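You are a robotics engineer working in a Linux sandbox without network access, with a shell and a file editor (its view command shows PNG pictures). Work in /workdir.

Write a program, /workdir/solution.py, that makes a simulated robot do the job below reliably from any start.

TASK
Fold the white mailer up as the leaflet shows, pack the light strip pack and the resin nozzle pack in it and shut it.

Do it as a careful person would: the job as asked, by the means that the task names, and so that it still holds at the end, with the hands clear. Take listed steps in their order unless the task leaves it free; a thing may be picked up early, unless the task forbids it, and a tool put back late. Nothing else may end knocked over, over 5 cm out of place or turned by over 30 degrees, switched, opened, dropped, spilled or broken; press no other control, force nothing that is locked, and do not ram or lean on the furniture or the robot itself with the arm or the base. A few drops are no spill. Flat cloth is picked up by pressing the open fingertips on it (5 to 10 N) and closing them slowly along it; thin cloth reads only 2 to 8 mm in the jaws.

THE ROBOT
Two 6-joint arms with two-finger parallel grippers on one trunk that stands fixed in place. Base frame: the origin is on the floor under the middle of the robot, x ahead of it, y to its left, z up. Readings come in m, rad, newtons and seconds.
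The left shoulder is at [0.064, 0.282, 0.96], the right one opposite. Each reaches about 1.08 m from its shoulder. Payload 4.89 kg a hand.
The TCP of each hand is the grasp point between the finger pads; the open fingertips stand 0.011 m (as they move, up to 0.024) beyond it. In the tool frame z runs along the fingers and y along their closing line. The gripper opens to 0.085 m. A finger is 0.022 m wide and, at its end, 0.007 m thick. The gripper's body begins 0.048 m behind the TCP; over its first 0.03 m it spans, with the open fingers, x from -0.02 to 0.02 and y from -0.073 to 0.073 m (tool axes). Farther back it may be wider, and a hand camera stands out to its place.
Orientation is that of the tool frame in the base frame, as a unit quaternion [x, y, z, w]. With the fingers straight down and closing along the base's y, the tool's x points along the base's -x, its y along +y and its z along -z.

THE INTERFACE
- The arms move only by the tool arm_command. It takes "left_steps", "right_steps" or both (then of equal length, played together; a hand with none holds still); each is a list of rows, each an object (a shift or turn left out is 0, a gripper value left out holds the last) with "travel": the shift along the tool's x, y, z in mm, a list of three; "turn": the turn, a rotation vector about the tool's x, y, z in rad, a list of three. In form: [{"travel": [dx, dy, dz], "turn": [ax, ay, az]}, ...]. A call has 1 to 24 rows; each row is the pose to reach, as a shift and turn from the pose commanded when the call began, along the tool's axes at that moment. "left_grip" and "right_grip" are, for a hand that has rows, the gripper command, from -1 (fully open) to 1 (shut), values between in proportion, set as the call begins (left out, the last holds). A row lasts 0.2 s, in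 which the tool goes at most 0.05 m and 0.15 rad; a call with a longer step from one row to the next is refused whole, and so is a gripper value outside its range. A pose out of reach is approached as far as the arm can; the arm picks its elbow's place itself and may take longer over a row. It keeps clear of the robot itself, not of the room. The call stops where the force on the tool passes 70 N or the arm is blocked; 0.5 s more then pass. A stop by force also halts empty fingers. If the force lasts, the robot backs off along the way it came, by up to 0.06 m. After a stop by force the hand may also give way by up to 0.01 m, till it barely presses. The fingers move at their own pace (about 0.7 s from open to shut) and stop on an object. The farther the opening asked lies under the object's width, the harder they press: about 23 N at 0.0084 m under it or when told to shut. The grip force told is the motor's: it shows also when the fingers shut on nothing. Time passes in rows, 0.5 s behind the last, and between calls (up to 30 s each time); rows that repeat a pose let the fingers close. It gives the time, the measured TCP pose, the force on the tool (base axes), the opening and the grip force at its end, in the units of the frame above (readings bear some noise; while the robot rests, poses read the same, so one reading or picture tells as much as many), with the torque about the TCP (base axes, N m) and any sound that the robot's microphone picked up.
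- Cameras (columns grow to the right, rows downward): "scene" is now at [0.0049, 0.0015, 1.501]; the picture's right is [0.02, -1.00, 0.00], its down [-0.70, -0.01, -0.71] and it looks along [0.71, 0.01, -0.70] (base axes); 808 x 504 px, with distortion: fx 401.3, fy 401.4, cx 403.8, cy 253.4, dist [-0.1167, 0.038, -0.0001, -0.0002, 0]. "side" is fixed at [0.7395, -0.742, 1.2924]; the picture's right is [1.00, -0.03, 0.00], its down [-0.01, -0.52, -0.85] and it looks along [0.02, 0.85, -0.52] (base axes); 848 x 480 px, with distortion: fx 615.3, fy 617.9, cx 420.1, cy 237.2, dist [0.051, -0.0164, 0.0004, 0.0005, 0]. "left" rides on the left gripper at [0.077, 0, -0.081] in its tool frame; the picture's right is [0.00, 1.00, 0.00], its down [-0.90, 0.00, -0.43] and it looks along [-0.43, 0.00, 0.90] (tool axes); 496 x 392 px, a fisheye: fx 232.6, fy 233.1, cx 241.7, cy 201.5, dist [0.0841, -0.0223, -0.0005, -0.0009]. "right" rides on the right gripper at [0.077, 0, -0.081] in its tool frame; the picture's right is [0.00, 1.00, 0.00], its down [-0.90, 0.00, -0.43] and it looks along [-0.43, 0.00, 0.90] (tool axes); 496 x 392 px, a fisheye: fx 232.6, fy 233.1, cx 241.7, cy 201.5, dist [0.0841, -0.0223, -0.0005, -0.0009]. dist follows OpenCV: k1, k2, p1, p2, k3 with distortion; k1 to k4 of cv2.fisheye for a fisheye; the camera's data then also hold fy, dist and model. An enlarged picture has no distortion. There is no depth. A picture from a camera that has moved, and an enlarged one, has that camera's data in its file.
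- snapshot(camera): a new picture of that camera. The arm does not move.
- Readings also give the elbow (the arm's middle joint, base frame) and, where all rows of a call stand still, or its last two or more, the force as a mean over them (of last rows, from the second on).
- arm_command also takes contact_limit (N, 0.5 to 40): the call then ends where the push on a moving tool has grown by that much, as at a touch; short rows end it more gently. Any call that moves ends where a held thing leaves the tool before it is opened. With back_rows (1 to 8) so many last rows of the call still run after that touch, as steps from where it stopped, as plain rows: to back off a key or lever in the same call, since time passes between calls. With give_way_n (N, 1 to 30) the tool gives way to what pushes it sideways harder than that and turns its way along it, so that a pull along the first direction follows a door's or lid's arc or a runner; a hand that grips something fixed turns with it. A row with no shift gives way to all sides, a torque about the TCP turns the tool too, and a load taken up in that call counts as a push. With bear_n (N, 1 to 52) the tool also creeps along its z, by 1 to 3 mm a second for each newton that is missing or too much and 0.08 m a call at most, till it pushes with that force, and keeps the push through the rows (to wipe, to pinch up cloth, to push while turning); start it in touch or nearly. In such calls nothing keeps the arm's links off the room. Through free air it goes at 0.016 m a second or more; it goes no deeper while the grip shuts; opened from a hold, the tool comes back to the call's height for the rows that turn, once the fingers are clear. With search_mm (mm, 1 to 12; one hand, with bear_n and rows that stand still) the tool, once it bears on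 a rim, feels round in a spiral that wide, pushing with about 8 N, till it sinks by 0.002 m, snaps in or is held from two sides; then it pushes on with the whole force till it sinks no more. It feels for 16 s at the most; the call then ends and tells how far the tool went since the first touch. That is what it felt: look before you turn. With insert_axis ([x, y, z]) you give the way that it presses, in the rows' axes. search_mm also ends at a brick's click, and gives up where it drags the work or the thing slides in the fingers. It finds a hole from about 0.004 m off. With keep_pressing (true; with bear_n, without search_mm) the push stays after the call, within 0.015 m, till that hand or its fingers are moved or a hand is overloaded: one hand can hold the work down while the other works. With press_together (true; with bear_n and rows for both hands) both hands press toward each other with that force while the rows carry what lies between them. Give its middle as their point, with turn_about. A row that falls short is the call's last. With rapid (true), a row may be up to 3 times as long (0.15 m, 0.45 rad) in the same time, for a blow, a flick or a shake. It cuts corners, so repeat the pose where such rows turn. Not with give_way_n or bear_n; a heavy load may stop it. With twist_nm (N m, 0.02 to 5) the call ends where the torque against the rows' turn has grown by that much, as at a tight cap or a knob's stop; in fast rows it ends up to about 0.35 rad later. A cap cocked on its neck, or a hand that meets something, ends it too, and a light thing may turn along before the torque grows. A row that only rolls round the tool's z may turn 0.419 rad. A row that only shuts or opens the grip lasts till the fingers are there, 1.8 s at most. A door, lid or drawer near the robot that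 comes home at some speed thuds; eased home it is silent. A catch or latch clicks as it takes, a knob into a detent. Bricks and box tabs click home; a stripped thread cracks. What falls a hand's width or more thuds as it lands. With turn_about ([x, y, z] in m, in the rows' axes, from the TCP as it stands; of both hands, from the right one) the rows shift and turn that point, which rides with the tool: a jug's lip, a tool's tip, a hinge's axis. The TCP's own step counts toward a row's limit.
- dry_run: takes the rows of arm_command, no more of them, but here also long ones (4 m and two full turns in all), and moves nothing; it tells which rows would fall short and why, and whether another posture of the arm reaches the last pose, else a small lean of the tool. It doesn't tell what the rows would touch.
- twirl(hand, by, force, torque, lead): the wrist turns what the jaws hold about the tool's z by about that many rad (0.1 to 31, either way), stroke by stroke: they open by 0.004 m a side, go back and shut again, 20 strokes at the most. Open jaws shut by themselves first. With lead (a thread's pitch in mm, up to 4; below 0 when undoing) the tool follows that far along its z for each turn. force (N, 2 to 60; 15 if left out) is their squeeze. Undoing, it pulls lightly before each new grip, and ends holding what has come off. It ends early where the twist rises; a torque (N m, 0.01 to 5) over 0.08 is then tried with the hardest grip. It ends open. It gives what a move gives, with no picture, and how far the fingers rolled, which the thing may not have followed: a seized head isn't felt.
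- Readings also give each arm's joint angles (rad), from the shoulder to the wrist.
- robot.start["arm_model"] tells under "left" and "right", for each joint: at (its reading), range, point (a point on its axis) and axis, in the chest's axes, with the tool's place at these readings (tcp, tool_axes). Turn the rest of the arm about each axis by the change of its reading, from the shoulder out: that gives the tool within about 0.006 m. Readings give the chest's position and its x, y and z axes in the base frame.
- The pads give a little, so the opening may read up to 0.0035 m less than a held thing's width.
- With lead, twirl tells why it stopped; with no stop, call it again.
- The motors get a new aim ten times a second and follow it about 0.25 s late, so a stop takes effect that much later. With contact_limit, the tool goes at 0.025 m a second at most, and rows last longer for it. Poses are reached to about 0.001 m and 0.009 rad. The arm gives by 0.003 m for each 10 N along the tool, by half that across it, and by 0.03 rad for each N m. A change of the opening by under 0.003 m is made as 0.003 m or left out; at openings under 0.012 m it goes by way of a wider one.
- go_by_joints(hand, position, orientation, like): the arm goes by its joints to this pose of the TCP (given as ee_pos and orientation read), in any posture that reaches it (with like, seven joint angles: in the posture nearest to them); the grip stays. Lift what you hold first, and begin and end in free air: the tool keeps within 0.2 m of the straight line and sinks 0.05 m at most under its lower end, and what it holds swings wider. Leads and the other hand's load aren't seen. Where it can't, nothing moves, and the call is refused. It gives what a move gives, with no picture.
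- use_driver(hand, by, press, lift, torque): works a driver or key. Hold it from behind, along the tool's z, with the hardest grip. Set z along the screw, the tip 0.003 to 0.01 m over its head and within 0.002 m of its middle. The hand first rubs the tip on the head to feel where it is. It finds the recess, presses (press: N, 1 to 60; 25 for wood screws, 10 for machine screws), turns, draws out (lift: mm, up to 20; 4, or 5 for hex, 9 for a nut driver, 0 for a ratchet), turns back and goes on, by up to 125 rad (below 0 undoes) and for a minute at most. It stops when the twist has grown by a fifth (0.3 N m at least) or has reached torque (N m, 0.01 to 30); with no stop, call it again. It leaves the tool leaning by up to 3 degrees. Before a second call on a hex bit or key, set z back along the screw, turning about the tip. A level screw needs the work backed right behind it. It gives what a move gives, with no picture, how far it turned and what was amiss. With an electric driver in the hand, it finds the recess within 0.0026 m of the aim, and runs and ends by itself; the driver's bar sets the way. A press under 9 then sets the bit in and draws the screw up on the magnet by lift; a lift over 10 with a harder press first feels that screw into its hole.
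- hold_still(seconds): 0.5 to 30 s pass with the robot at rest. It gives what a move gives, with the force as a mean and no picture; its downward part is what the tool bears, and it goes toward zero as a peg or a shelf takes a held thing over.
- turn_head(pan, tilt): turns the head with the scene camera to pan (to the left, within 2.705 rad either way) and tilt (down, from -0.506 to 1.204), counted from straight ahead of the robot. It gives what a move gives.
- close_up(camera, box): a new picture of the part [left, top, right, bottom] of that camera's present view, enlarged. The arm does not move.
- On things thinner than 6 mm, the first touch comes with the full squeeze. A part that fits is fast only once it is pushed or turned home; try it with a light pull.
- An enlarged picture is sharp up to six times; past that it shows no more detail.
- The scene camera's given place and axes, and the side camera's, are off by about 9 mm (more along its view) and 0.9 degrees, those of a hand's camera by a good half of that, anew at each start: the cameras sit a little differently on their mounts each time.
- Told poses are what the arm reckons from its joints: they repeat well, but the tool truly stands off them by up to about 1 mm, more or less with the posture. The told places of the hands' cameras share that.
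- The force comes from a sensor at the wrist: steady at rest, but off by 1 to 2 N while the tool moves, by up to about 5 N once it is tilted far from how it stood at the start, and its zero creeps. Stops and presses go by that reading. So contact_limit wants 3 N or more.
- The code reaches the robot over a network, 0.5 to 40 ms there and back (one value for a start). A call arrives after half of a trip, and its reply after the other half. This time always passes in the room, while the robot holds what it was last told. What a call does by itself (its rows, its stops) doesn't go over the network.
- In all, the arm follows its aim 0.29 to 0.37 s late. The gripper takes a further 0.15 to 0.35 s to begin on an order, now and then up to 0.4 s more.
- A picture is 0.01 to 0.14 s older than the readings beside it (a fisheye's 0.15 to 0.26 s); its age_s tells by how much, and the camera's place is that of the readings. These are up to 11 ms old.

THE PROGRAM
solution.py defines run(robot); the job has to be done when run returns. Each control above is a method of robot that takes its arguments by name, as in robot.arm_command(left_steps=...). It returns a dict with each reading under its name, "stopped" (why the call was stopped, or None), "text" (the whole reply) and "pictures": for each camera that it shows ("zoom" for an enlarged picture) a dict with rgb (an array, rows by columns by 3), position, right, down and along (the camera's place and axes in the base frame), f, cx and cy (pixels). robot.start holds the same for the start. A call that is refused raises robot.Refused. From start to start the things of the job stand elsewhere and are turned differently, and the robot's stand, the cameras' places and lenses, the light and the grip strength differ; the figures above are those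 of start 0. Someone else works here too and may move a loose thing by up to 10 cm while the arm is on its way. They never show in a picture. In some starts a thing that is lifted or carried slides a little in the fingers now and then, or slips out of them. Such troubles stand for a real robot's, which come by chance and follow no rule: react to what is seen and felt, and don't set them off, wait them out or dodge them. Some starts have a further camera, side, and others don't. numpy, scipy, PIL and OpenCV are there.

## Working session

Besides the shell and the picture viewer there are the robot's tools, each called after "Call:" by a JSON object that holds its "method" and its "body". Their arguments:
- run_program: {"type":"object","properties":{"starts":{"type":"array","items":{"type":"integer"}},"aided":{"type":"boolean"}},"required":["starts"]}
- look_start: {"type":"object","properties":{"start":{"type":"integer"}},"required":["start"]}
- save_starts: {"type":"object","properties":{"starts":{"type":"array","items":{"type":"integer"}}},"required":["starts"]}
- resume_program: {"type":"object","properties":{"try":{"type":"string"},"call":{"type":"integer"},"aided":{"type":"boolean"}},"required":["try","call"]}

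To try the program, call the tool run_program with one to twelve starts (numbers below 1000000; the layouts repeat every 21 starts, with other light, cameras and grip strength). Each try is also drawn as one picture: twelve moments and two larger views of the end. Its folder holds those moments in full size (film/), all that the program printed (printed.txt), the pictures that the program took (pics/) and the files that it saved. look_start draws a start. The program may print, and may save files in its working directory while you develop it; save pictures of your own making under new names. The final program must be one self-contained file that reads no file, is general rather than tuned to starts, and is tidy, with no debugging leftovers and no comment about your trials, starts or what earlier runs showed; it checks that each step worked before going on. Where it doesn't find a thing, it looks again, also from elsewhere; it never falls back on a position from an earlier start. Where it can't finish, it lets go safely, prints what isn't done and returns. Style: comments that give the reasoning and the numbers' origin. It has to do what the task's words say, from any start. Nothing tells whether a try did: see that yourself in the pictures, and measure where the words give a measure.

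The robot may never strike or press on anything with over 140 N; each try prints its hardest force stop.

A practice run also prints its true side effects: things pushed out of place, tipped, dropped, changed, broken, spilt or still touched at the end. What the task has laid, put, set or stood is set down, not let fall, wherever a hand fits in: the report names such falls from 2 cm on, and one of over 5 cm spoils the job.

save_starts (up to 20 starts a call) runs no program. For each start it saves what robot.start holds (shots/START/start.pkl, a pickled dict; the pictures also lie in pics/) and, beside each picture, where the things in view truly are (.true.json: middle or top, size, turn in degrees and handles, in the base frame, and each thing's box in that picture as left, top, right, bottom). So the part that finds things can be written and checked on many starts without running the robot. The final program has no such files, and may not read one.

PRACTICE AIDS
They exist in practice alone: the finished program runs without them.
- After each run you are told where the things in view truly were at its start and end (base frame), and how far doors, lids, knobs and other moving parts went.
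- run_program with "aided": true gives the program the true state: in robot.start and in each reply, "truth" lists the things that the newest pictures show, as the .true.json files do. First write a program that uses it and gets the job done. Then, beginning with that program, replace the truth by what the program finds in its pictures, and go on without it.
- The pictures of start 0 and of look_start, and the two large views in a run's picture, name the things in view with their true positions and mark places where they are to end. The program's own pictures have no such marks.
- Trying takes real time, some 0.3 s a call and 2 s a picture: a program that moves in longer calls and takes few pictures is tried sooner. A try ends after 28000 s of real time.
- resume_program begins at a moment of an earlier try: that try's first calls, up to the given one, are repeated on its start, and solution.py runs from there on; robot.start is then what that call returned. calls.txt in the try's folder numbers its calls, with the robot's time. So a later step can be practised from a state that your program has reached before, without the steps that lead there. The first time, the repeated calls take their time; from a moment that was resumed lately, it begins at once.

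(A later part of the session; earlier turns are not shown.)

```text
truly, at the start (base frame, m): white mailer middle [0.788, -0.057, 0.731], turned 22.0 degrees; light strip pack middle [0.859, -0.238, 0.738], turned -141.0 degrees; white mailer inside top [0.787, -0.053, 0.733], turned 22.0 degrees; resin nozzle pack middle [0.98, -0.257, 0.738], turned 90.0 degrees; white mailer tuck flap middle [0.698, 0.169, 0.731], turned to -0.0 degrees (shut 90.0, open 0.0); white mailer left lid wing middle [0.635, 0.061, 0.731], turned to 0.0 degrees (shut 90.0, open 0.0); white mailer lid middle [0.727, 0.097, 0.731], turned to -0.0 degrees (shut 90.0, open 0.0); white mailer left back ear middle [0.657, -0.021, 0.731], turned to 0.0 degrees (shut 90.0, open 0.0); white mailer back wall middle [0.757, 0.021, 0.731], turned to -0.0 degrees (shut 90.0, open 0.0); white mailer right lid wing middle [0.818, 0.134, 0.731], turned to 0.0 degrees (shut 90.0, open 0.0); white mailer right back ear middle [0.859, 0.06, 0.731], turned to 0.0 degrees (shut 90.0, open 0.0); white mailer left outer wall middle [0.679, -0.101, 0.731], turned to -0.0 degrees (shut 90.0, open 0.0); white mailer left wall top middle [0.648, -0.113, 0.731], turned to -0.0 degrees (shut 90.0, open 0.0); white mailer left inner wall middle [0.618, -0.125, 0.731], turned to -0.0 degrees (shut 90.0, open 0.0); water bottle cap middle [0.41, -0.75, 1.051], turned 180.0 degrees; water bottle middle [0.41, -0.75, 0.976], turned 180.0 degrees
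truly, at the end (base frame, m): white mailer middle [0.715, -0.004, 0.731], turned -90.0 degrees; light strip pack middle [0.717, -0.05, 0.741], turned 180.0 degrees; white mailer inside top [0.719, -0.004, 0.733], turned -90.0 degrees; resin nozzle pack middle [0.716, 0.016, 0.741], turned 1.0 degrees; water bottle middle [0.41, -0.75, 0.976], turned 180.0 degrees; blue polish bottle middle [0.72, 0.675, 0.767], turned -90.0 degrees; white paint jar middle [0.53, -0.76, 0.69], turned -105.0 degrees; duster middle [0.886, 0.415, 0.746], its own corners [[0.841, 0.52, 0.733], [0.936, 0.459, 0.733], [0.829, 0.321, 0.733], [0.911, 0.412, 0.747]], 27% lying open
truly, parts that move: white mailer tuck flap turns from 90 (shut) to 0 (open) degrees: -0 at the start, -0 to 116.6 on the way, 88 at the end; white mailer left lid wing turns from 90 (shut) to 0 (open) degrees: 0 at the start, 0 to 151.4 on the way, 90.3 at the end; white mailer lid turns from 90 (shut) to 0 (open) degrees: -0 at the start, -27.4 to 91.5 on the way, 91.5 at the end; white mailer left back ear turns from 90 (shut) to 0 (open) degrees: 0 at the start, -17.4 to 145.3 on the way, 89.5 at the end; white mailer back wall turns from 90 (shut) to 0 (open) degrees: -0 at the start, -0 to 143.9 on the way, 91 at the end; white mailer right lid wing turns from 90 (shut) to 0 (open) degrees: 0 at the start, 0 to 153.6 on the way, 91.6 at the end; white mailer right back ear turns from 90 (shut) to 0 (open) degrees: 0 at the start, -17.4 to 148.2 on the way, 89.5 at the end; white mailer left outer wall turns from 90 (shut) to 0 (open) degrees: -0 at the start, -0 to 91.6 on the way, 89.5 at the end
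The mailer is folded, packed and shut.

start 204: the program ran to its end; ended at 880 s after 412 calls; force stops 0; side effects: none; picture: runs/070_start204/film.png
truly, at the start (base frame, m): white mailer middle [0.712, -0.062, 0.731], turned -89.0 degrees; light strip pack middle [0.804, -0.347, 0.738], turned -162.0 degrees; white mailer inside top [0.716, -0.061, 0.733], turned -89.0 degrees; resin nozzle pack middle [0.934, -0.288, 0.738], turned 143.0 degrees; white mailer left front ear middle [0.628, 0.045, 0.731], turned to -0.0 degrees (shut 90.0, open 0.0); white mailer left inner wall middle [0.708, 0.122, 0.731], turned to 0.0 degrees (shut 90.0, open 0.0); white mailer left wall top middle [0.709, 0.089, 0.731], turned to 0.0 degrees (shut 90.0, open 0.0); white mailer left outer wall middle [0.709, 0.056, 0.731], turned to -0.0 degrees (shut 90.0, open 0.0); white mailer front wall middle [0.629, -0.064, 0.731], turned to 0.0 degrees (shut 90.0, open 0.0); white mailer left back ear middle [0.792, 0.049, 0.731], turned to 0.0 degrees (shut 90.0, open 0.0); white mailer back wall middle [0.796, -0.059, 0.731], turned to -0.0 degrees (shut 90.0, open 0.0); white mailer left lid wing middle [0.876, 0.041, 0.731], turned to 0.0 degrees (shut 90.0, open 0.0); white mailer right front ear middle [0.633, -0.172, 0.731], turned to -0.0 degrees (shut 90.0, open 0.0); white mailer right outer wall middle [0.715, -0.179, 0.731], turned to -0.0 degrees (shut 90.0, open 0.0); white mailer lid middle [0.878, -0.058, 0.731], turned to -0.0 degrees (shut 90.0, open 0.0); water bottle cap middle [0.36, -0.75, 1.051], turned 180.0 degrees
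truly, at the end (base frame, m): white mailer middle [0.7, -0.001, 0.731], turned -90.0 degrees; light strip pack middle [0.698, -0.046, 0.741], turned -179.0 degrees; white mailer inside top [0.704, -0.001, 0.733], turned -90.0 degrees; resin nozzle pack middle [0.698, 0.019, 0.741], turned -179.0 degrees; water bottle middle [0.36, -0.75, 0.976], turned -180.0 degrees; blue polish bottle middle [0.67, 0.675, 0.767], turned -90.0 degrees; duster middle [0.836, 0.416, 0.746], its own corners [[0.791, 0.52, 0.733], [0.886, 0.46, 0.733], [0.779, 0.322, 0.733], [0.861, 0.412, 0.747]], 27% lying open
truly, parts that move: white mailer left front ear turns from 90 (shut) to 0 (open) degrees: -0 at the start, -15 to 148.2 on the way, 89.5 at the end; white mailer left inner wall turns from 90 (shut) to 0 (open) degrees: 0 at the start, 0 to 117.1 on the way, 92.8 at the end; white mailer left wall top turns from 90 (shut) to 0 (open) degrees: 0 at the start, -0.2 to 87.9 on the way, 86.5 at the end; white mailer left outer wall turns from 90 (shut) to 0 (open) degrees: -0 at the start, -0 to 92.3 on the way, 89.5 at the end; white mailer front wall turns from 90 (shut) to 0 (open) degrees: 0 at the start, 0 to 142 on the way, 89.3 at the end; white mailer left back ear turns from 90 (shut) to 0 (open) degrees: 0 at the start, -16.3 to 145.4 on the way, 89.5 at the end; white mailer back wall turns from 90 (shut) to 0 (open) degrees: -0 at the start, -0 to 143.5 on the way, 91.1 at the end; white mailer left lid wing turns from 90 (shut) to 0 (open) degrees: 0 at the start, 0 to 152.9 on the way, 91.1 at the end
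The mailer is folded, packed and shut.

start 205: the program ran to its end; ended at 864 s after 406 calls; force stops 0; side effects: none; picture: runs/070_start205/film.png
truly, at the start (base frame, m): white mailer middle [0.758, 0.005, 0.731], turned -81.0 degrees; light strip pack middle [0.685, -0.293, 0.738], turned 96.0 degrees; white mailer inside top [0.762, 0.005, 0.733], turned -81.0 degrees; resin nozzle pack middle [0.797, -0.3, 0.738], turned -63.0 degrees; white mailer left front ear middle [0.66, 0.099, 0.731], turned to -0.0 degrees (shut 90.0, open 0.0); white mailer front wall middle [0.676, -0.009, 0.731], turned to 0.0 degrees (shut 90.0, open 0.0); white mailer left outer wall middle [0.739, 0.121, 0.731], turned to -0.0 degrees (shut 90.0, open 0.0); white mailer left wall top middle [0.734, 0.154, 0.731], turned to 0.0 degrees (shut 90.0, open 0.0); white mailer left inner wall middle [0.729, 0.186, 0.731], turned to 0.0 degrees (shut 90.0, open 0.0); white mailer right front ear middle [0.694, -0.116, 0.731], turned to -0.0 degrees (shut 90.0, open 0.0); white mailer left back ear middle [0.822, 0.125, 0.731], turned to 0.0 degrees (shut 90.0, open 0.0); water bottle middle [0.36, -0.7, 0.976], turned 180.0 degrees; white mailer back wall middle [0.841, 0.018, 0.731], turned to -0.0 degrees (shut 90.0, open 0.0); white mailer right outer wall middle [0.777, -0.112, 0.731], turned to -0.0 degrees (shut 90.0, open 0.0); white mailer right wall top middle [0.782, -0.144, 0.731], turned to 0.0 degrees (shut 90.0, open 0.0); white mailer right inner wall middle [0.787, -0.176, 0.731], turned to 0.0 degrees (shut 90.0, open 0.0)
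truly, at the end (base frame, m): white mailer middle [0.697, 0.05, 0.731], turned -89.0 degrees; light strip pack middle [0.695, 0.005, 0.741], turned 1.0 degrees; white mailer inside top [0.701, 0.05, 0.733], turned -89.0 degrees; resin nozzle pack middle [0.697, 0.071, 0.741], turned 2.0 degrees; water bottle middle [0.36, -0.7, 0.976], turned 180.0 degrees; blue polish bottle middle [0.67, 0.725, 0.767], turned -90.0 degrees; white paint jar middle [0.48, -0.71, 0.69], turned -105.0 degrees; duster middle [0.836, 0.465, 0.746], its own corners [[0.791, 0.57, 0.733], [0.886, 0.509, 0.733], [0.779, 0.371, 0.733], [0.861, 0.462, 0.747]], 27% lying open; rinsing glass middle [0.36, -0.84, 0.938], turned 180.0 degrees; white mailer left wall top middle [0.696, 0.135, 0.791], turned to 90.2 degrees (shut 90.0, open 0.0); white mailer left front ear middle [0.665, 0.134, 0.76], turned to 89.5 degrees (shut 90.0, open 0.0); white mailer left outer wall middle [0.695, 0.138, 0.761], turned to 89.5 degrees (shut 90.0, open 0.0)
truly, parts that move: white mailer left front ear turns from 90 (shut) to 0 (open) degrees: -0 at the start, -16.4 to 149.1 on the way, 89.5 at the end; white mailer front wall turns from 90 (shut) to 0 (open) degrees: 0 at the start, 0 to 142.2 on the way, 89.4 at the end; white mailer left outer wall turns from 90 (shut) to 0 (open) degrees: -0 at the start, -0 to 91.9 on the way, 89.5 at the end; white mailer left wall top turns from 90 (shut) to 0 (open) degrees: 0 at the start, -0.3 to 91.7 on the way, 90.2 at the end; white mailer left inner wall turns from 90 (shut) to 0 (open) degrees: 0 at the start, 0 to 120.3 on the way, 89.1 at the end; white mailer right front ear turns from 90 (shut) to 0 (open) degrees: -0 at the start, -16.4 to 148.4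 on the way, 89.5 at the end; white mailer left back ear turns from 90 (shut) to 0 (open) degrees: 0 at the start, -17.3 to 142.4 on the way, 89.5 at the end; white mailer back wall turns from 90 (shut) to 0 (open) degrees: -0 at the start, -0 to 143.9 on the way, 91 at the end
The mailer is folded, packed and shut.

start 206: the program ran to its end; ended at 918 s after 435 calls; force stops 0; side effects: none; picture: runs/070_start206/film.png
truly, at the start (base frame, m): white mailer middle [0.707, 0.073, 0.732], turned -97.0 degrees; light strip pack middle [0.676, -0.297, 0.738], turned 178.0 degrees; white mailer inside top [0.711, 0.072, 0.733], turned -97.0 degrees; resin nozzle pack middle [0.865, -0.172, 0.738], turned 127.0 degrees; white mailer left front ear middle [0.638, 0.19, 0.732], turned to -0.0 degrees (shut 90.0, open 0.0); white mailer left inner wall middle [0.728, 0.255, 0.733], turned to 0.1 degrees (shut 90.0, open 0.0); white mailer left wall top middle [0.724, 0.223, 0.732], turned to 0.1 degrees (shut 90.0, open 0.0); white mailer left outer wall middle [0.72, 0.19, 0.732], turned to 0.9 degrees (shut 90.0, open 0.0); white mailer left back ear middle [0.801, 0.171, 0.731], turned to 0.0 degrees (shut 90.0, open 0.0); white mailer front wall middle [0.624, 0.082, 0.732], turned to -0.0 degrees (shut 90.0, open 0.0); white mailer right inner wall middle [0.686, -0.109, 0.732], turned to 0.0 degrees (shut 90.0, open 0.0); white mailer back wall middle [0.79, 0.063, 0.731], turned to 0.0 degrees (shut 90.0, open 0.0); duster middle [0.836, 0.465, 0.746], its own corners [[0.791, 0.57, 0.733], [0.886, 0.509, 0.733], [0.779, 0.371, 0.733], [0.861, 0.462, 0.747]], 27% lying open; white mailer left lid wing middle [0.883, 0.152, 0.732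], turned to 0.0 degrees (shut 90.0, open 0.0); white mailer right wall top middle [0.69, -0.077, 0.732], turned to -0.0 degrees (shut 90.0, open 0.0); white mailer right front ear middle [0.613, -0.026, 0.732], turned to 0.0 degrees (shut 90.0, open 0.0)
truly, at the end (base frame, m): white mailer middle [0.699, 0.048, 0.731], turned -89.0 degrees; light strip pack middle [0.7, 0.003, 0.741], turned -179.0 degrees; white mailer inside top [0.703, 0.048, 0.733], turned -89.0 degrees; resin nozzle pack middle [0.698, 0.067, 0.741], turned -179.0 degrees; water bottle middle [0.36, -0.7, 0.976], turned 180.0 degrees; blue polish bottle middle [0.67, 0.725, 0.767], turned -90.0 degrees; white paint jar middle [0.48, -0.71, 0.69], turned -105.0 degrees; duster middle [0.836, 0.465, 0.746], its own corners [[0.791, 0.57, 0.733], [0.886, 0.509, 0.733], [0.779, 0.371, 0.733], [0.861, 0.462, 0.747]], 27% lying open; white mailer left wall top middle [0.697, 0.133, 0.791], turned to 89.1 degrees (shut 90.0, open 0.0); white mailer left front ear middle [0.666, 0.132, 0.76], turned to 89.5 degrees (shut 90.0, open 0.0); white mailer left outer wall middle [0.697, 0.136, 0.761], turned to 89.5 degrees (shut 90.0, open 0.0)
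truly, parts that move: white mailer left front ear turns from 90 (shut) to 0 (open) degrees: -0 at the start, -20.7 to 149.5 on the way, 89.5 at the end; white mailer left inner wall turns from 90 (shut) to 0 (open) degrees: 0.1 at the start, -0 to 112.6 on the way, 90.2 at the end; white mailer left wall top turns from 90 (shut) to 0 (open) degrees: 0.1 at the start, -0.2 to 90.6 on the way, 89.1 at the end; white mailer left outer wall turns from 90 (shut) to 0 (open) degrees: 0.9 at the start, -0 to 91.9 on the way, 89.5 at the end; white mailer left back ear turns from 90 (shut) to 0 (open) degrees: 0 at the start, -16.8 to 146.5 on the way, 89.5 at the end; white mailer front wall turns from 90 (shut) to 0 (open) degrees: -0 at the start, -0 to 143.7 on the way, 89.3 at the end; white mailer right inner wall turns from 90 (shut) to 0 (open) degrees: 0 at the start, 0 to 99.8 on the way, 86.5 at the end; white mailer back wall turns from 90 (shut) to 0 (open) degrees: 0 at the start, 0 to 143.7 on the way, 91.1 at the end
The mailer is folded, packed and shut.

start 207: the program ran to its end; ended at 859 s after 414 calls; force stops 0; side effects: none; picture: runs/070_start207/film.png
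truly, at the start (base frame, m): white mailer middle [0.736, -0.046, 0.731], turned -88.0 degrees; light strip pack middle [0.85, -0.219, 0.738], turned 156.0 degrees; white mailer inside top [0.74, -0.046, 0.733], turned -88.0 degrees; resin nozzle pack middle [0.882, -0.322, 0.738], turned 66.0 degrees; white mailer left front ear middle [0.649, 0.059, 0.731], turned to -0.0 degrees (shut 90.0, open 0.0); white mailer left wall top middle [0.73, 0.105, 0.731], turned to 0.0 degrees (shut 90.0, open 0.0); white mailer left inner wall middle [0.728, 0.137, 0.731], turned to 0.0 degrees (shut 90.0, open 0.0); white mailer left outer wall middle [0.731, 0.072, 0.731], turned to -0.0 degrees (shut 90.0, open 0.0); white mailer front wall middle [0.652, -0.049, 0.731], turned to 0.0 degrees (shut 90.0, open 0.0); white mailer left back ear middle [0.813, 0.066, 0.731], turned to 0.0 degrees (shut 90.0, open 0.0); white mailer right front ear middle [0.658, -0.158, 0.731], turned to -0.0 degrees (shut 90.0, open 0.0); white mailer back wall middle [0.819, -0.043, 0.731], turned to -0.0 degrees (shut 90.0, open 0.0); water bottle middle [0.36, -0.75, 0.976], turned -180.0 degrees; water bottle cap middle [0.36, -0.75, 1.051], turned 180.0 degrees; white mailer right outer wall middle [0.74, -0.164, 0.731], turned to -0.0 degrees (shut 90.0, open 0.0); white mailer right inner wall middle [0.743, -0.229, 0.731], turned to 0.0 degrees (shut 90.0, open 0.0)
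truly, at the end (base frame, m): white mailer middle [0.701, -0.003, 0.731], turned -88.0 degrees; light strip pack middle [0.703, -0.046, 0.741], turned -179.0 degrees; white mailer inside top [0.705, -0.002, 0.733], turned -88.0 degrees; resin nozzle pack middle [0.698, 0.019, 0.741], turned 2.0 degrees; blue polish bottle middle [0.67, 0.675, 0.767], turned -90.0 degrees; duster middle [0.836, 0.416, 0.746], its own corners [[0.791, 0.52, 0.733], [0.886, 0.46, 0.733], [0.779, 0.322, 0.733], [0.861, 0.412, 0.747]], 27% lying open; white paint jar cap middle [0.48, -0.76, 0.707], turned -105.0 degrees
truly, parts that move: white mailer left front ear turns from 90 (shut) to 0 (open) degrees: -0 at the start, -13.8 to 151.3 on the way, 89.5 at the end; white mailer left wall top turns from 90 (shut) to 0 (open) degrees: 0 at the start, -0.2 to 87.8 on the way, 86.4 at the end; white mailer left inner wall turns from 90 (shut) to 0 (open) degrees: 0 at the start, 0 to 119.1 on the way, 92.9 at the end; white mailer left outer wall turns from 90 (shut) to 0 (open) degrees: -0 at the start, -0 to 92.4 on the way, 89.5 at the end; white mailer front wall turns from 90 (shut) to 0 (open) degrees: 0 at the start, 0 to 141.5 on the way, 89.4 at the end; white mailer left back ear turns from 90 (shut) to 0 (open) degrees: 0 at the start, -14.5 to 144.2 on the way, 89.5 at the end; white mailer right front ear turns from 90 (shut) to 0 (open) degrees: -0 at the start, -13.8 to 144.4 on the way, 89.5 at the end; white mailer back wall turns from 90 (shut) to 0 (open) degrees: -0 at the start, -0 to 143.1 on the way, 91 at the end
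The mailer is folded, packed and shut.

start 208: the program ran to its end; ended at 275 s after 140 calls; force stops 2, the hardest at 70 N; side effects: none; picture: runs/070_start208/film.png
truly, at the start (base frame, m): white mailer middle [0.713, -0.119, 0.731], turned -95.0 degrees; light strip pack middle [0.823, -0.401, 0.738], turned -132.0 degrees; white mailer inside top [0.717, -0.119, 0.733], turned -95.0 degrees; resin nozzle pack middle [0.955, -0.394, 0.738], turned -32.0 degrees; white mailer left front ear middle [0.641, -0.003, 0.731], turned to -0.0 degrees (shut 90.0, open 0.0); white mailer left inner wall middle [0.729, 0.064, 0.731], turned to 0.0 degrees (shut 90.0, open 0.0); white mailer left wall top middle [0.727, 0.032, 0.731], turned to 0.0 degrees (shut 90.0, open 0.0); white mailer left outer wall middle [0.724, -0.001, 0.731], turned to -0.0 degrees (shut 90.0, open 0.0); white mailer front wall middle [0.631, -0.111, 0.731], turned to 0.0 degrees (shut 90.0, open 0.0); white mailer left back ear middle [0.805, -0.018, 0.731], turned to 0.0 degrees (shut 90.0, open 0.0); white mailer back wall middle [0.797, -0.126, 0.731], turned to -0.0 degrees (shut 90.0, open 0.0); white mailer right inner wall middle [0.697, -0.301, 0.731], turned to 0.0 degrees (shut 90.0, open 0.0); white mailer right front ear middle [0.622, -0.22, 0.731], turned to -0.0 degrees (shut 90.0, open 0.0); white mailer left lid wing middle [0.887, -0.035, 0.731], turned to 0.0 degrees (shut 90.0, open 0.0); white mailer right wall top middle [0.7, -0.269, 0.731], turned to 0.0 degrees (shut 90.0, open 0.0); white mailer right outer wall middle [0.703, -0.236, 0.731], turned to -0.0 degrees (shut 90.0, open 0.0)
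truly, at the end (base frame, m): white mailer middle [0.667, -0.049, 0.759], turned -99.0 degrees; light strip pack middle [0.823, -0.401, 0.738], turned -132.0 degrees; white mailer inside top [0.671, -0.05, 0.758], turned -99.0 degrees; resin nozzle pack middle [0.955, -0.394, 0.738], turned -32.0 degrees; blue polish bottle middle [0.67, 0.625, 0.767], turned -90.0 degrees; white mailer right inner wall middle [0.638, -0.23, 0.759], turned to -0.0 degrees (shut 90.0, open 0.0); white mailer right wall top middle [0.643, -0.198, 0.759], turned to -0.0 degrees (shut 90.0, open 0.0); white mailer right front ear middle [0.613, -0.15, 0.812], turned to -1.3 degrees (shut 90.0, open 0.0); duster middle [0.836, 0.366, 0.746], its own corners [[0.791, 0.47, 0.733], [0.886, 0.41, 0.733], [0.779, 0.272, 0.733], [0.861, 0.362, 0.747]], 27% lying open; white mailer right outer wall middle [0.648, -0.166, 0.759], turned to 0.1 degrees (shut 90.0, open 0.0); white paint jar middle [0.48, -0.81, 0.69], turned -105.0 degrees
truly, parts that move: white mailer left front ear turns from 90 (shut) to 0 (open) degrees: -0 at the start, -8.6 to -0 on the way, -1.3 at the end; white mailer left inner wall turns from 90 (shut) to 0 (open) degrees: 0 at the start, 0 to 0 on the way, -0 at the end; white mailer left wall top turns from 90 (shut) to 0 (open) degrees: 0 at the start, 0 to 0 on the way, -0 at the end; white mailer left outer wall turns from 90 (shut) to 0 (open) degrees: -0 at the start, -0 to 1.2 on the way, 0 at the end; white mailer front wall turns from 90 (shut) to 0 (open) degrees: 0 at the start, 0 to 137.9 on the way, 80.7 at the end; white mailer left back ear turns from 90 (shut) to 0 (open) degrees: 0 at the start, 0 to 0.1 on the way, 0.1 at the end; white mailer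 back wall turns from 90 (shut) to 0 (open) degrees: -0 at the start, -0 to 71.6 on the way, 29.5 at the end; white mailer right inner wall turns from 90 (shut) to 0 (open) degrees: 0 at the start, 0 to 0 on the way, -0 at the end
While trying to fold the front and back walls: a hand was stopped (stopped in row 8 (right hand): the force on the tool passed its limit at 70 N (the readings are from after the stop); the commanded pose is now the measured one).
While trying to fold the front and back walls: a hand was stopped (stopped in row 7 (right hand): the force on the tool passed its limit at 70 N (the readings are from after the stop); the commanded pose is now the measured one).
While trying to fold the front and back walls: the front wall is not in the jaws.
While trying to fold the front and back walls: the front wall is not in the jaws.
Not done: fold the front and back walls; fold the right ears; fold the left ears; fold and lock the left wall; fold and lock the right wall; pack the light strip pack; pack the resin nozzle pack; fold the lid's right wing; fold the lid's left wing; shut the lid

start 210: the program ran to its end; ended at 983 s after 481 calls; force stops 0; side effects: none; picture: runs/070_start210/film.png
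truly, at the start (base frame, m): white mailer middle [0.756, 0.07, 0.731], turned -129.0 degrees; light strip pack middle [0.754, -0.207, 0.738], turned -160.0 degrees; white mailer inside top [0.759, 0.067, 0.733], turned -129.0 degrees; resin nozzle pack middle [0.916, -0.22, 0.738], turned -143.0 degrees; white mailer left front ear middle [0.759, 0.206, 0.731], turned to -0.0 degrees (shut 90.0, open 0.0); white mailer front wall middle [0.691, 0.122, 0.731], turned to 0.0 degrees (shut 90.0, open 0.0); white mailer left outer wall middle [0.83, 0.162, 0.731], turned to -0.0 degrees (shut 90.0, open 0.0); white mailer left wall top middle [0.85, 0.188, 0.731], turned to 0.0 degrees (shut 90.0, open 0.0); white mailer left inner wall middle [0.87, 0.213, 0.731], turned to 0.0 degrees (shut 90.0, open 0.0); white mailer right front ear middle [0.624, 0.036, 0.731], turned to -0.0 degrees (shut 90.0, open 0.0); duster middle [0.836, 0.466, 0.746], its own corners [[0.791, 0.57, 0.733], [0.886, 0.51, 0.733], [0.779, 0.372, 0.733], [0.861, 0.462, 0.747]], 27% lying open; white mailer left back ear middle [0.888, 0.104, 0.731], turned to 0.0 degrees (shut 90.0, open 0.0); white mailer right outer wall middle [0.683, -0.022, 0.731], turned to -0.0 degrees (shut 90.0, open 0.0); white mailer back wall middle [0.821, 0.018, 0.731], turned to -0.0 degrees (shut 90.0, open 0.0); white mailer right lid wing middle [0.824, -0.111, 0.731], turned to 0.0 degrees (shut 90.0, open 0.0); white mailer right wall top middle [0.662, -0.048, 0.731], turned to 0.0 degrees (shut 90.0, open 0.0)
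truly, at the end (base frame, m): white mailer middle [0.698, 0.048, 0.731], turned -90.0 degrees; light strip pack middle [0.698, 0.003, 0.741], turned 179.0 degrees; white mailer inside top [0.702, 0.048, 0.733], turned -90.0 degrees; resin nozzle pack middle [0.699, 0.068, 0.741], turned 180.0 degrees; water bottle middle [0.36, -0.7, 0.976], turned -180.0 degrees; blue polish bottle middle [0.67, 0.725, 0.767], turned -90.0 degrees; white paint jar middle [0.48, -0.71, 0.69], turned -105.0 degrees; duster middle [0.836, 0.466, 0.746], its own corners [[0.791, 0.57, 0.733], [0.886, 0.51, 0.733], [0.779, 0.372, 0.733], [0.861, 0.462, 0.747]], 27% lying open; white mailer left wall top middle [0.699, 0.134, 0.791], turned to 89.8 degrees (shut 90.0, open 0.0); white mailer left front ear middle [0.668, 0.134, 0.76], turned to 89.5 degrees (shut 90.0, open 0.0); white mailer left outer wall middle [0.699, 0.137, 0.761], turned to 89.5 degrees (shut 90.0, open 0.0)
truly, parts that move: white mailer left front ear turns from 90 (shut) to 0 (open) degrees: -0 at the start, -19 to 147.8 on the way, 89.5 at the end; white mailer front wall turns from 90 (shut) to 0 (open) degrees: 0 at the start, 0 to 143.2 on the way, 89.4 at the end; white mailer left outer wall turns from 90 (shut) to 0 (open) degrees: -0 at the start, -0 to 91.6 on the way, 89.5 at the end; white mailer left wall top turns from 90 (shut) to 0 (open) degrees: 0 at the start, -0.2 to 91.1 on the way, 89.8 at the end; white mailer left inner wall turns from 90 (shut) to 0 (open) degrees: 0 at the start, 0 to 116.2 on the way, 89.6 at the end; white mailer right front ear turns from 90 (shut) to 0 (open) degrees: -0 at the start, -19 to 145.8 on the way, 89.5 at the end; white mailer left back ear turns from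 90 (shut) to 0 (open) degrees: 0 at the start, -18.5 to 146.6 on the way, 89.5 at the end; white mailer right outer wall turns from 90 (shut) to 0 (open) degrees: -0 at the start, -0 to 90.4 on the way, 89.5 at the end
The mailer is folded, packed and shut.

start 211: the program ran to its end; ended at 954 s after 452 calls; force stops 0; side effects: none; picture: runs/070_start211/film.png
truly, at the start (base frame, m): white mailer middle [0.734, -0.133, 0.731], turned -78.0 degrees; light strip pack middle [0.812, -0.469, 0.738], turned 142.0 degrees; white mailer inside top [0.738, -0.132, 0.733], turned -78.0 degrees; resin nozzle pack middle [0.942, -0.374, 0.738], turned -49.0 degrees; white mailer left front ear middle [0.631, -0.044, 0.731], turned to -0.0 degrees (shut 90.0, open 0.0); white mailer left inner wall middle [0.696, 0.046, 0.731], turned to 0.0 degrees (shut 90.0, open 0.0); white mailer left wall top middle [0.703, 0.015, 0.731], turned to 0.0 degrees (shut 90.0, open 0.0); white mailer left outer wall middle [0.709, -0.018, 0.731], turned to -0.0 degrees (shut 90.0, open 0.0); water bottle middle [0.41, -0.85, 0.976], turned -180.0 degrees; white mailer front wall middle [0.653, -0.15, 0.731], turned to -0.0 degrees (shut 90.0, open 0.0); white mailer right front ear middle [0.677, -0.256, 0.731], turned to -0.0 degrees (shut 90.0, open 0.0); white mailer left back ear middle [0.792, -0.009, 0.731], turned to 0.0 degrees (shut 90.0, open 0.0); white mailer right inner wall middle [0.773, -0.312, 0.731], turned to 0.0 degrees (shut 90.0, open 0.0); white mailer right wall top middle [0.766, -0.28, 0.731], turned to 0.0 degrees (shut 90.0, open 0.0); white mailer right outer wall middle [0.759, -0.248, 0.731], turned to -0.0 degrees (shut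 90.0, open 0.0)
truly, at the end (base frame, m): white mailer middle [0.716, -0.021, 0.731], turned -90.0 degrees; light strip pack middle [0.714, -0.068, 0.741], turned 179.0 degrees; white mailer inside top [0.72, -0.021, 0.733], turned -90.0 degrees; resin nozzle pack middle [0.714, -0.002, 0.741], turned 0.0 degrees; blue polish bottle middle [0.72, 0.575, 0.767], turned -90.0 degrees
truly, parts that move: white mailer left front ear turns from 90 (shut) to 0 (open) degrees: -0 at the start, -20.4 to 148.1 on the way, 89.5 at the end; white mailer left inner wall turns from 90 (shut) to 0 (open) degrees: 0 at the start, 0 to 113.8 on the way, 91.7 at the end; white mailer left wall top turns from 90 (shut) to 0 (open) degrees: 0 at the start, -0.2 to 89 on the way, 87.6 at the end; white mailer left outer wall turns from 90 (shut) to 0 (open) degrees: -0 at the start, -0 to 91.7 on the way, 89.5 at the end; white mailer front wall turns from 90 (shut) to 0 (open) degrees: -0 at the start, -0 to 143.7 on the way, 89.4 at the end; white mailer right front ear turns from 90 (shut) to 0 (open) degrees: -0 at the start, -20.4 to 146.6 on the way, 89.5 at the end; white mailer left back ear turns from 90 (shut) to 0 (open) degrees: 0 at the start, -16.9 to 145.4 on the way, 89.5 at the end; white mailer right inner wall turns from 90 (shut) to 0 (open) degrees: 0 at the start, 0 to 99.6 on the way, 86.4 at the end
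The mailer is folded, packed and shut.

start 212: the program ran to its end; ended at 949 s after 434 calls; force stops 0; side effects: none; picture: runs/070_start212/film.png
truly, at the start (base frame, m): white mailer middle [0.776, -0.029, 0.731], turned -122.0 degrees; light strip pack middle [0.639, -0.374, 0.738], turned -86.0 degrees; white mailer inside top [0.779, -0.031, 0.733], turned -122.0 degrees; resin nozzle pack middle [0.87, -0.323, 0.738], turned 178.0 degrees; white mailer left front ear middle [0.764, 0.107, 0.731], turned to -0.0 degrees (shut 90.0, open 0.0); white mailer front wall middle [0.706, 0.015, 0.731], turned to 0.0 degrees (shut 90.0, open 0.0); white mailer right front ear middle [0.649, -0.078, 0.731], turned to -0.0 degrees (shut 90.0, open 0.0); white mailer left outer wall middle [0.839, 0.071, 0.731], turned to -0.0 degrees (shut 90.0, open 0.0); white mailer left wall top middle [0.856, 0.099, 0.731], turned to 0.0 degrees (shut 90.0, open 0.0); white mailer left inner wall middle [0.873, 0.126, 0.731], turned to 0.0 degrees (shut 90.0, open 0.0); white mailer right inner wall middle [0.679, -0.184, 0.731], turned to 0.0 degrees (shut 90.0, open 0.0); white mailer right outer wall middle [0.714, -0.129, 0.731], turned to -0.0 degrees (shut 90.0, open 0.0); white mailer right wall top middle [0.696, -0.157, 0.731], turned to 0.0 degrees (shut 90.0, open 0.0); white mailer left back ear middle [0.903, 0.02, 0.731], turned to 0.0 degrees (shut 90.0, open 0.0); duster middle [0.836, 0.415, 0.746], its own corners [[0.791, 0.52, 0.733], [0.886, 0.459, 0.733], [0.779, 0.321, 0.733], [0.861, 0.412, 0.747]], 27% lying open; white mailer back wall middle [0.847, -0.073, 0.731], turned to -0.0 degrees (shut 90.0, open 0.0)
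truly, at the end (base frame, m): white mailer middle [0.701, -0.004, 0.731], turned -90.0 degrees; light strip pack middle [0.696, -0.05, 0.741], turned 179.0 degrees; white mailer inside top [0.705, -0.004, 0.733], turned -90.0 degrees; resin nozzle pack middle [0.701, 0.016, 0.741], turned -180.0 degrees; blue polish bottle middle [0.67, 0.675, 0.767], turned -90.0 degrees; duster middle [0.836, 0.415, 0.746], its own corners [[0.791, 0.52, 0.733], [0.886, 0.459, 0.733], [0.779, 0.321, 0.733], [0.861, 0.412, 0.747]], 27% lying open
truly, parts that move: white mailer left front ear turns from 90 (shut) to 0 (open) degrees: -0 at the start, -17.2 to 147.9 on the way, 89.5 at the end; white mailer front wall turns from 90 (shut) to 0 (open) degrees: 0 at the start, 0 to 142.4 on the way, 89.2 at the end; white mailer right front ear turns from 90 (shut) to 0 (open) degrees: -0 at the start, -17.2 to 146 on the way, 89.5 at the end; white mailer left outer wall turns from 90 (shut) to 0 (open) degrees: -0 at the start, -0 to 91.8 on the way, 89.5 at the end; white mailer left wall top turns from 90 (shut) to 0 (open) degrees: 0 at the start, -0.2 to 87.5 on the way, 86 at the end; white mailer left inner wall turns from 90 (shut) to 0 (open) degrees: 0 at the start, 0 to 114.3 on the way, 93.2 at the end; white mailer right inner wall turns from 90 (shut) to 0 (open) degrees: 0 at the start, 0 to 109.4 on the way, 89.9 at the end; white mailer right outer wall turns from 90 (shut) to 0 (open) degrees: -0 at the start, -0 to 90.4 on the way, 89.5 at the end
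The mailer is folded, packed and shut.
```

```bash
cd /workdir; ls runs/070_start208 runs/070_start208/pics | head -80; sed -n 60,140p runs/070_start208/calls.txt | cut -c1-200
```

```text
runs/070_start208:
calls.txt
film
film.png
pics
printed.txt
solution.py

runs/070_start208/pics:
000_left.json
000_left.png
000_right.json
000_right.png
000_scene.json
000_scene.png
000_side.json
000_side.png
002_scene.json
002_scene.png
003_zoom.json
003_zoom.png
004_zoom.json
004_zoom.png
007_right.json
007_right.png
011_right.json
011_right.png
015_right.json
015_right.png
017_zoom.json
017_zoom.png
018_scene.json
018_scene.png
019_zoom.json
019_zoom.png
020_zoom.json
020_zoom.png
021_zoom.json
021_zoom.png
022_zoom.json
022_zoom.png
024_zoom.json
024_zoom.png
029_zoom.json
029_zoom.png
038_zoom.json
038_zoom.png
039_zoom.json
039_zoom.png
040_zoom.json
040_zoom.png
043_zoom.json
043_zoom.png
048_zoom.json
048_zoom.png
056_zoom.json
056_zoom.png
057_zoom.json
057_zoom.png
060_right.json
060_right.png
064_right.json
064_right.png
068_right.json
068_right.png
070_zoom.json
070_zoom.png
071_zoom.json
071_zoom.png
074_zoom.json
074_zoom.png
079_zoom.json
079_zoom.png
098_zoom.json
098_zoom.png
114_zoom.json
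114_zoom.png
118_zoom.json
118_zoom.png
126_zoom.json
60 91.8 s close_up
61 96.0 s arm_command
62 96.0 s close_up
63 99.5 s arm_command
64 101.2 s arm_command
65 103.7 s arm_command
66 103.7 s close_up
67 107.9 s arm_command
68 109.2 s arm_command
69 114.7 s arm_command
70 116.6 s arm_command
71 119.5 s arm_command
72 120.6 s arm_command
73 122.3 s arm_command
74 124.0 s arm_command
75 125.7 s arm_command
76 128.8 s arm_command
77 132.3 s arm_command
78 133.9 s arm_command
79 136.4 s arm_command
80 136.4 s close_up
81 138.9 s arm_command
82 143.8 s arm_command
83 145.1 s arm_command
84 150.6 s arm_command
85 152.7 s arm_command
86 154.6 s arm_command
87 157.2 s arm_command
88 159.8 s arm_command
89 161.8 s arm_command
90 164.5 s arm_command
91 167.6 s arm_command
92 168.6 s hold_still
93 168.7 s close_up
94 170.2 s arm_command
95 173.7 s arm_command
96 173.7 s close_up
97 177.3 s arm_command
98 179.8 s arm_command
99 181.1 s arm_command
100 183.2 s arm_command
101 185.7 s arm_command
102 189.0 s arm_command
103 189.0 s close_up
104 193.0 s arm_command
105 196.5 s arm_command
106 198.4 s arm_command
107 200.9 s arm_command
108 200.9 s close_up
109 206.3 s arm_command
110 207.6 s arm_command
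111 213.1 s arm_command
112 215.2 s arm_command
113 217.1 s arm_command
114 219.2 s arm_command
115 221.8 s arm_command
116 223.9 s arm_command
117 226.4 s arm_command
118 229.5 s arm_command
119 230.5 s hold_still
120 230.5 s close_up
121 235.3 s arm_command
122 235.3 s close_up
123 238.8 s arm_command
124 241.7 s arm_command
125 244.8 s arm_command
126 246.9 s arm_command
127 249.2 s arm_command
128 252.3 s arm_command
129 253.3 s hold_still
130 253.3 s close_up
131 254.4 s arm_command
132 257.9 s arm_command
133 257.9 s close_up
134 261.6 s arm_command
135 263.9 s arm_command
136 266.0 s arm_command
137 268.3 s arm_command
138 270.6 s arm_command
139 273.7 s arm_command
140 274.7 s hold_still
```

View /workdir/runs/070_start208/film.png

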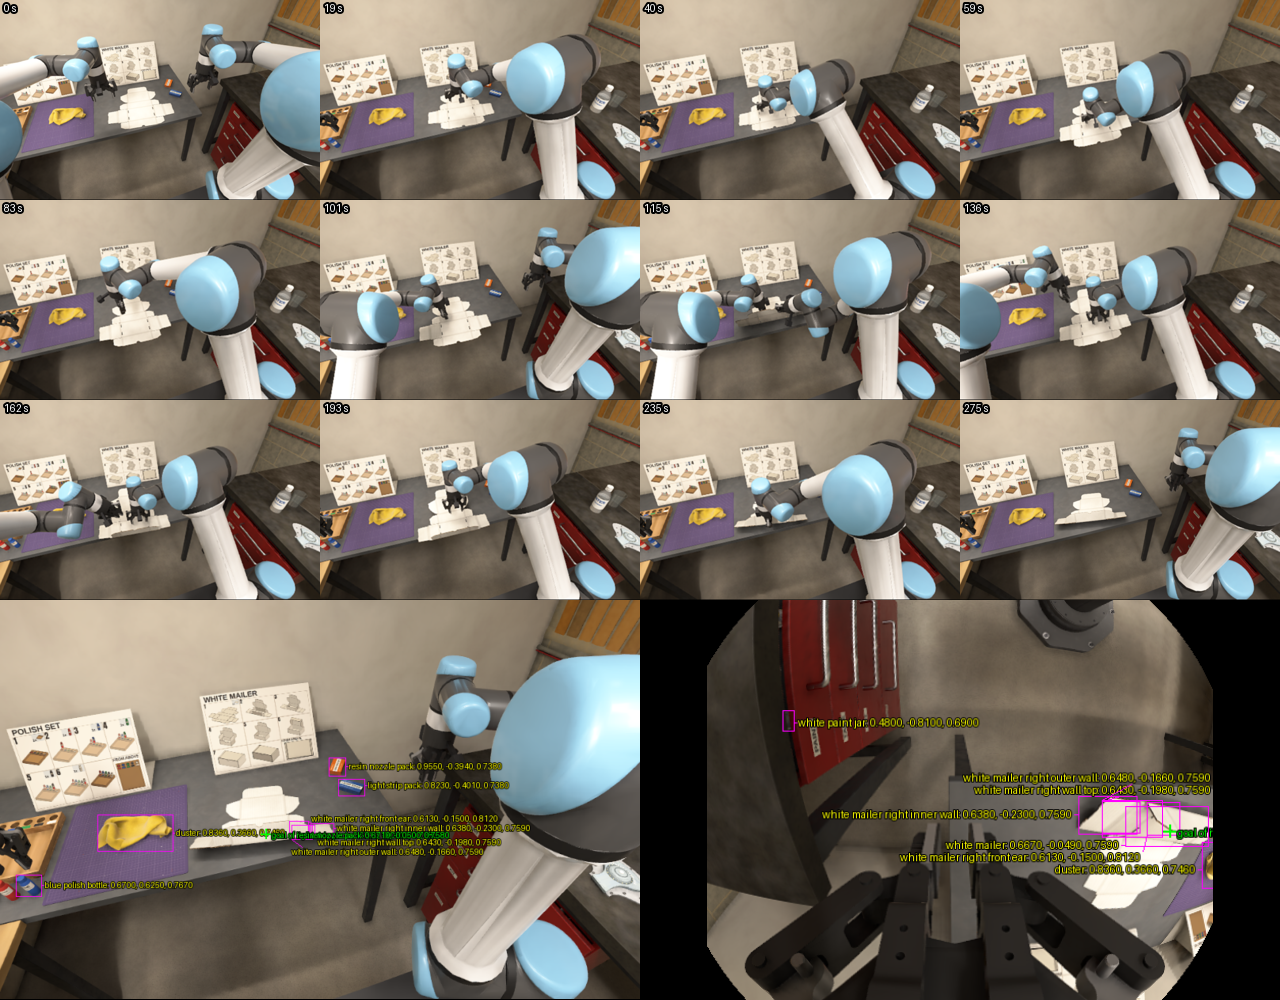

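```bash
cd /workdir && ls dev; cat dev/lg.sh; ls -t dev/x*.py | head -3; cat $(ls -t dev/x*.py | head -1); sed -n 1,200p runs/070_start200/calls.txt | awk '{print $1,$2,$4}' | tr '\n' ';' | cut -c1-3000
```

```text
aid.py
build.py
camlib.py
chk.py
e1.py
e2.py
e3.py
e4.py
e5.py
e6.py
e7.py
fake.py
fk.py
fk2.py
geo.py
layouts.pkl
lg.sh
m1.py
m2.py
m3.py
m4.py
m5.py
m6.py
m7.py
m8.py
plan.py
reg.py
sheet.py
simclear.py
top.py
vlib.py
x1.py
x2.py
x3.py
x4.py
x5.py
x6.py
x7.py
x8.py
xfix.py
xl.py
xlib.py
#!/bin/bash
# short log: drops uneventful looks
for r in "$@"; do echo "##### $r"; python3 - "$r" <<'PY'
import sys,re
for l in open(f'/workdir/runs/{sys.argv[1]}/full.log'):
    l=l.rstrip()
    if l.startswith('  felt'): continue
    m=re.match(r'  look #\d+ ([\d.]+) moved \[ *(-?\d+) +(-?\d+)\] (-?[\d.]+) \| box \[ *(-?\d+) +(-?\d+) +(-?\d+)\] (-?\d+) t(\d+) (.*)\| ?(.*)',l)
    if m:
        g=m.groups()
        if float(g[0])>=0.8 and max(abs(int(g[i])) for i in (1,2,4,5))<3 and abs(float(g[3]))<1 and abs(int(g[7]))<2 and not g[9].strip(): continue
    print(re.sub(r' +',' ',l).replace('| box','|')[:200])
PY
done
dev/x8.py
dev/x7.py
dev/x6.py
def run(robot):
    p = Proxy(robot); job = Job(p); H = job.hands
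    T = robot.start['truth']; job.box = Frame([700, 0, 730], -90); job.park(*HAND)
    for name, asks in zip(PACKS, ((46, 45, 44, 43, 42), (45, 42, 40, 0))):
        t = t_thing(T, name); pack = Frame([t['centre'][0] * 1000, t['centre'][1] * 1000, 730], -90 + wrap(t['yaw'], 180))
        job.travel(RIGHT, job.over_pack(pack, 65), 66); job.go(RIGHT, job.over_pack(pack, 9), step=8)
        for a in asks:
            job.go(RIGHT, opening=a, still=6); w, f = H.opening(RIGHT), H.read(RIGHT, 'grip_force')
            job.go(RIGHT, still=3); print(name, a, '%.1f %.1f | %.1f %.1f' % (w, f, H.opening(RIGHT), H.read(RIGHT, 'grip_force')), re.findall('heard.*', H.reply['text']))
            job.go(RIGHT, opening=54, still=4)
        job.go(RIGHT, job.over_pack(pack, 65)); job.go(RIGHT, still=1); job.eyes.shot('right')
1 2.7 arm_command;2 2.7 snapshot;3 3.2 close_up;4 3.3 close_up;5 6.8 arm_command;6 7.8 arm_command;7 7.9 snapshot;8 13.3 arm_command;9 14.3 arm_command;10 14.4 snapshot;11 17.6 arm_command;12 18.7 arm_command;13 18.7 snapshot;14 22.1 arm_command;15 22.2 close_up;16 22.8 snapshot;17 22.9 close_up;18 23.1 close_up;19 23.1 close_up;20 26.2 arm_command;21 27.3 arm_command;22 27.3 snapshot;23 28.6 arm_command;24 29.6 arm_command;25 29.6 snapshot;26 30.5 arm_command;27 32.1 arm_command;28 34.6 arm_command;29 36.0 arm_command;30 38.7 arm_command;31 40.9 arm_command;32 43.0 arm_command;33 45.0 arm_command;34 47.4 arm_command;35 47.5 close_up;36 47.7 close_up;37 47.7 close_up;38 47.8 close_up;39 51.9 arm_command;40 51.9 close_up;41 55.3 arm_command;42 56.8 arm_command;43 59.2 arm_command;44 59.3 close_up;45 64.8 arm_command;46 70.3 arm_command;47 75.7 arm_command;48 80.6 arm_command;49 81.7 arm_command;50 82.9 arm_command;51 84.0 arm_command;52 87.8 arm_command;53 87.8 close_up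;54 88.0 snapshot;55 88.1 close_up;56 88.3 close_up;57 88.3 close_up;58 88.4 close_up;59 92.8 arm_command;60 92.8 close_up;61 96.2 arm_command;62 97.7 arm_command;63 100.2 arm_command;64 100.2 close_up;65 105.8 arm_command;66 111.2 arm_command;67 116.7 arm_command;68 122.1 arm_command;69 123.7 arm_command;70 125.4 arm_command;71 126.4 arm_command;72 130.2 arm_command;73 130.3 close_up;74 130.4 snapshot;75 130.6 close_up;76 130.7 close_up;77 130.8 close_up;78 130.9 close_up;79 135.2 arm_command;80 135.2 close_up;81 138.6 arm_command;82 140.1 arm_command;83 142.6 arm_command;84 142.6 close_up;85 148.2 arm_command;86 151.4 arm_command;87 152.5 arm_command;88 153.7 arm_command;89 154.8 arm_command;90 158.6 arm_command;91 158.7 close_up;92 158.8 close_up;93 158.9 close_up;94 163.2 arm_command;95 163.2 close_up;96 166.6 arm_command;97 168.1 arm_command;98 170.5 arm_command;99 170.6 close_up;100 176.1 arm_command;101 177.4 arm_command;102 178.5 arm_command;103 179.8 arm_command;104 180.8 arm_command;105 184.6 arm_command;106 184.6 close_up;107 184.8 close_up;108 184.9 close_up;109 189.0 arm_command;110 189.0 close_up;111 192.4 arm_command;112 193.8 arm_command;113 196.2 arm_command;114 196.3 close_up;115 201.1 arm_command;116 202.2 arm_command;117 203.4 arm_command;118 204.4 arm_command;119 208.1 arm_command;120 208.1 close_up;121 208.3 close_up;122 211.7 arm_command;123 212.8 arm_command;124 212.8 snapshot;125 218.2 arm_command;126 219.3 arm_command;127 219.3 snapshot;128 222.6 arm_command;129 223.6 arm_command;130 223.6 snapshot;131 227.1 arm_command;132 227.1 close_up;133 227.8 close_up;134 231.7 arm_command;135 231.8 close_up;136 235.1 arm_command;137 236.8 arm_command;138 239.2 arm_command;139 239.2 close_up;140 244.0 arm_command;141 245.3 arm_command;142 250.7 arm_command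;143 252.5 arm_command;144 255.4 arm_command;145 256.4 arm_command;146 257.6 arm_command;147 258.8 arm_command;148 260.5 arm_command;149 262.1 arm_command;150 265.1 arm_command;151 268.6 arm_command;152 270.2 arm_com
```

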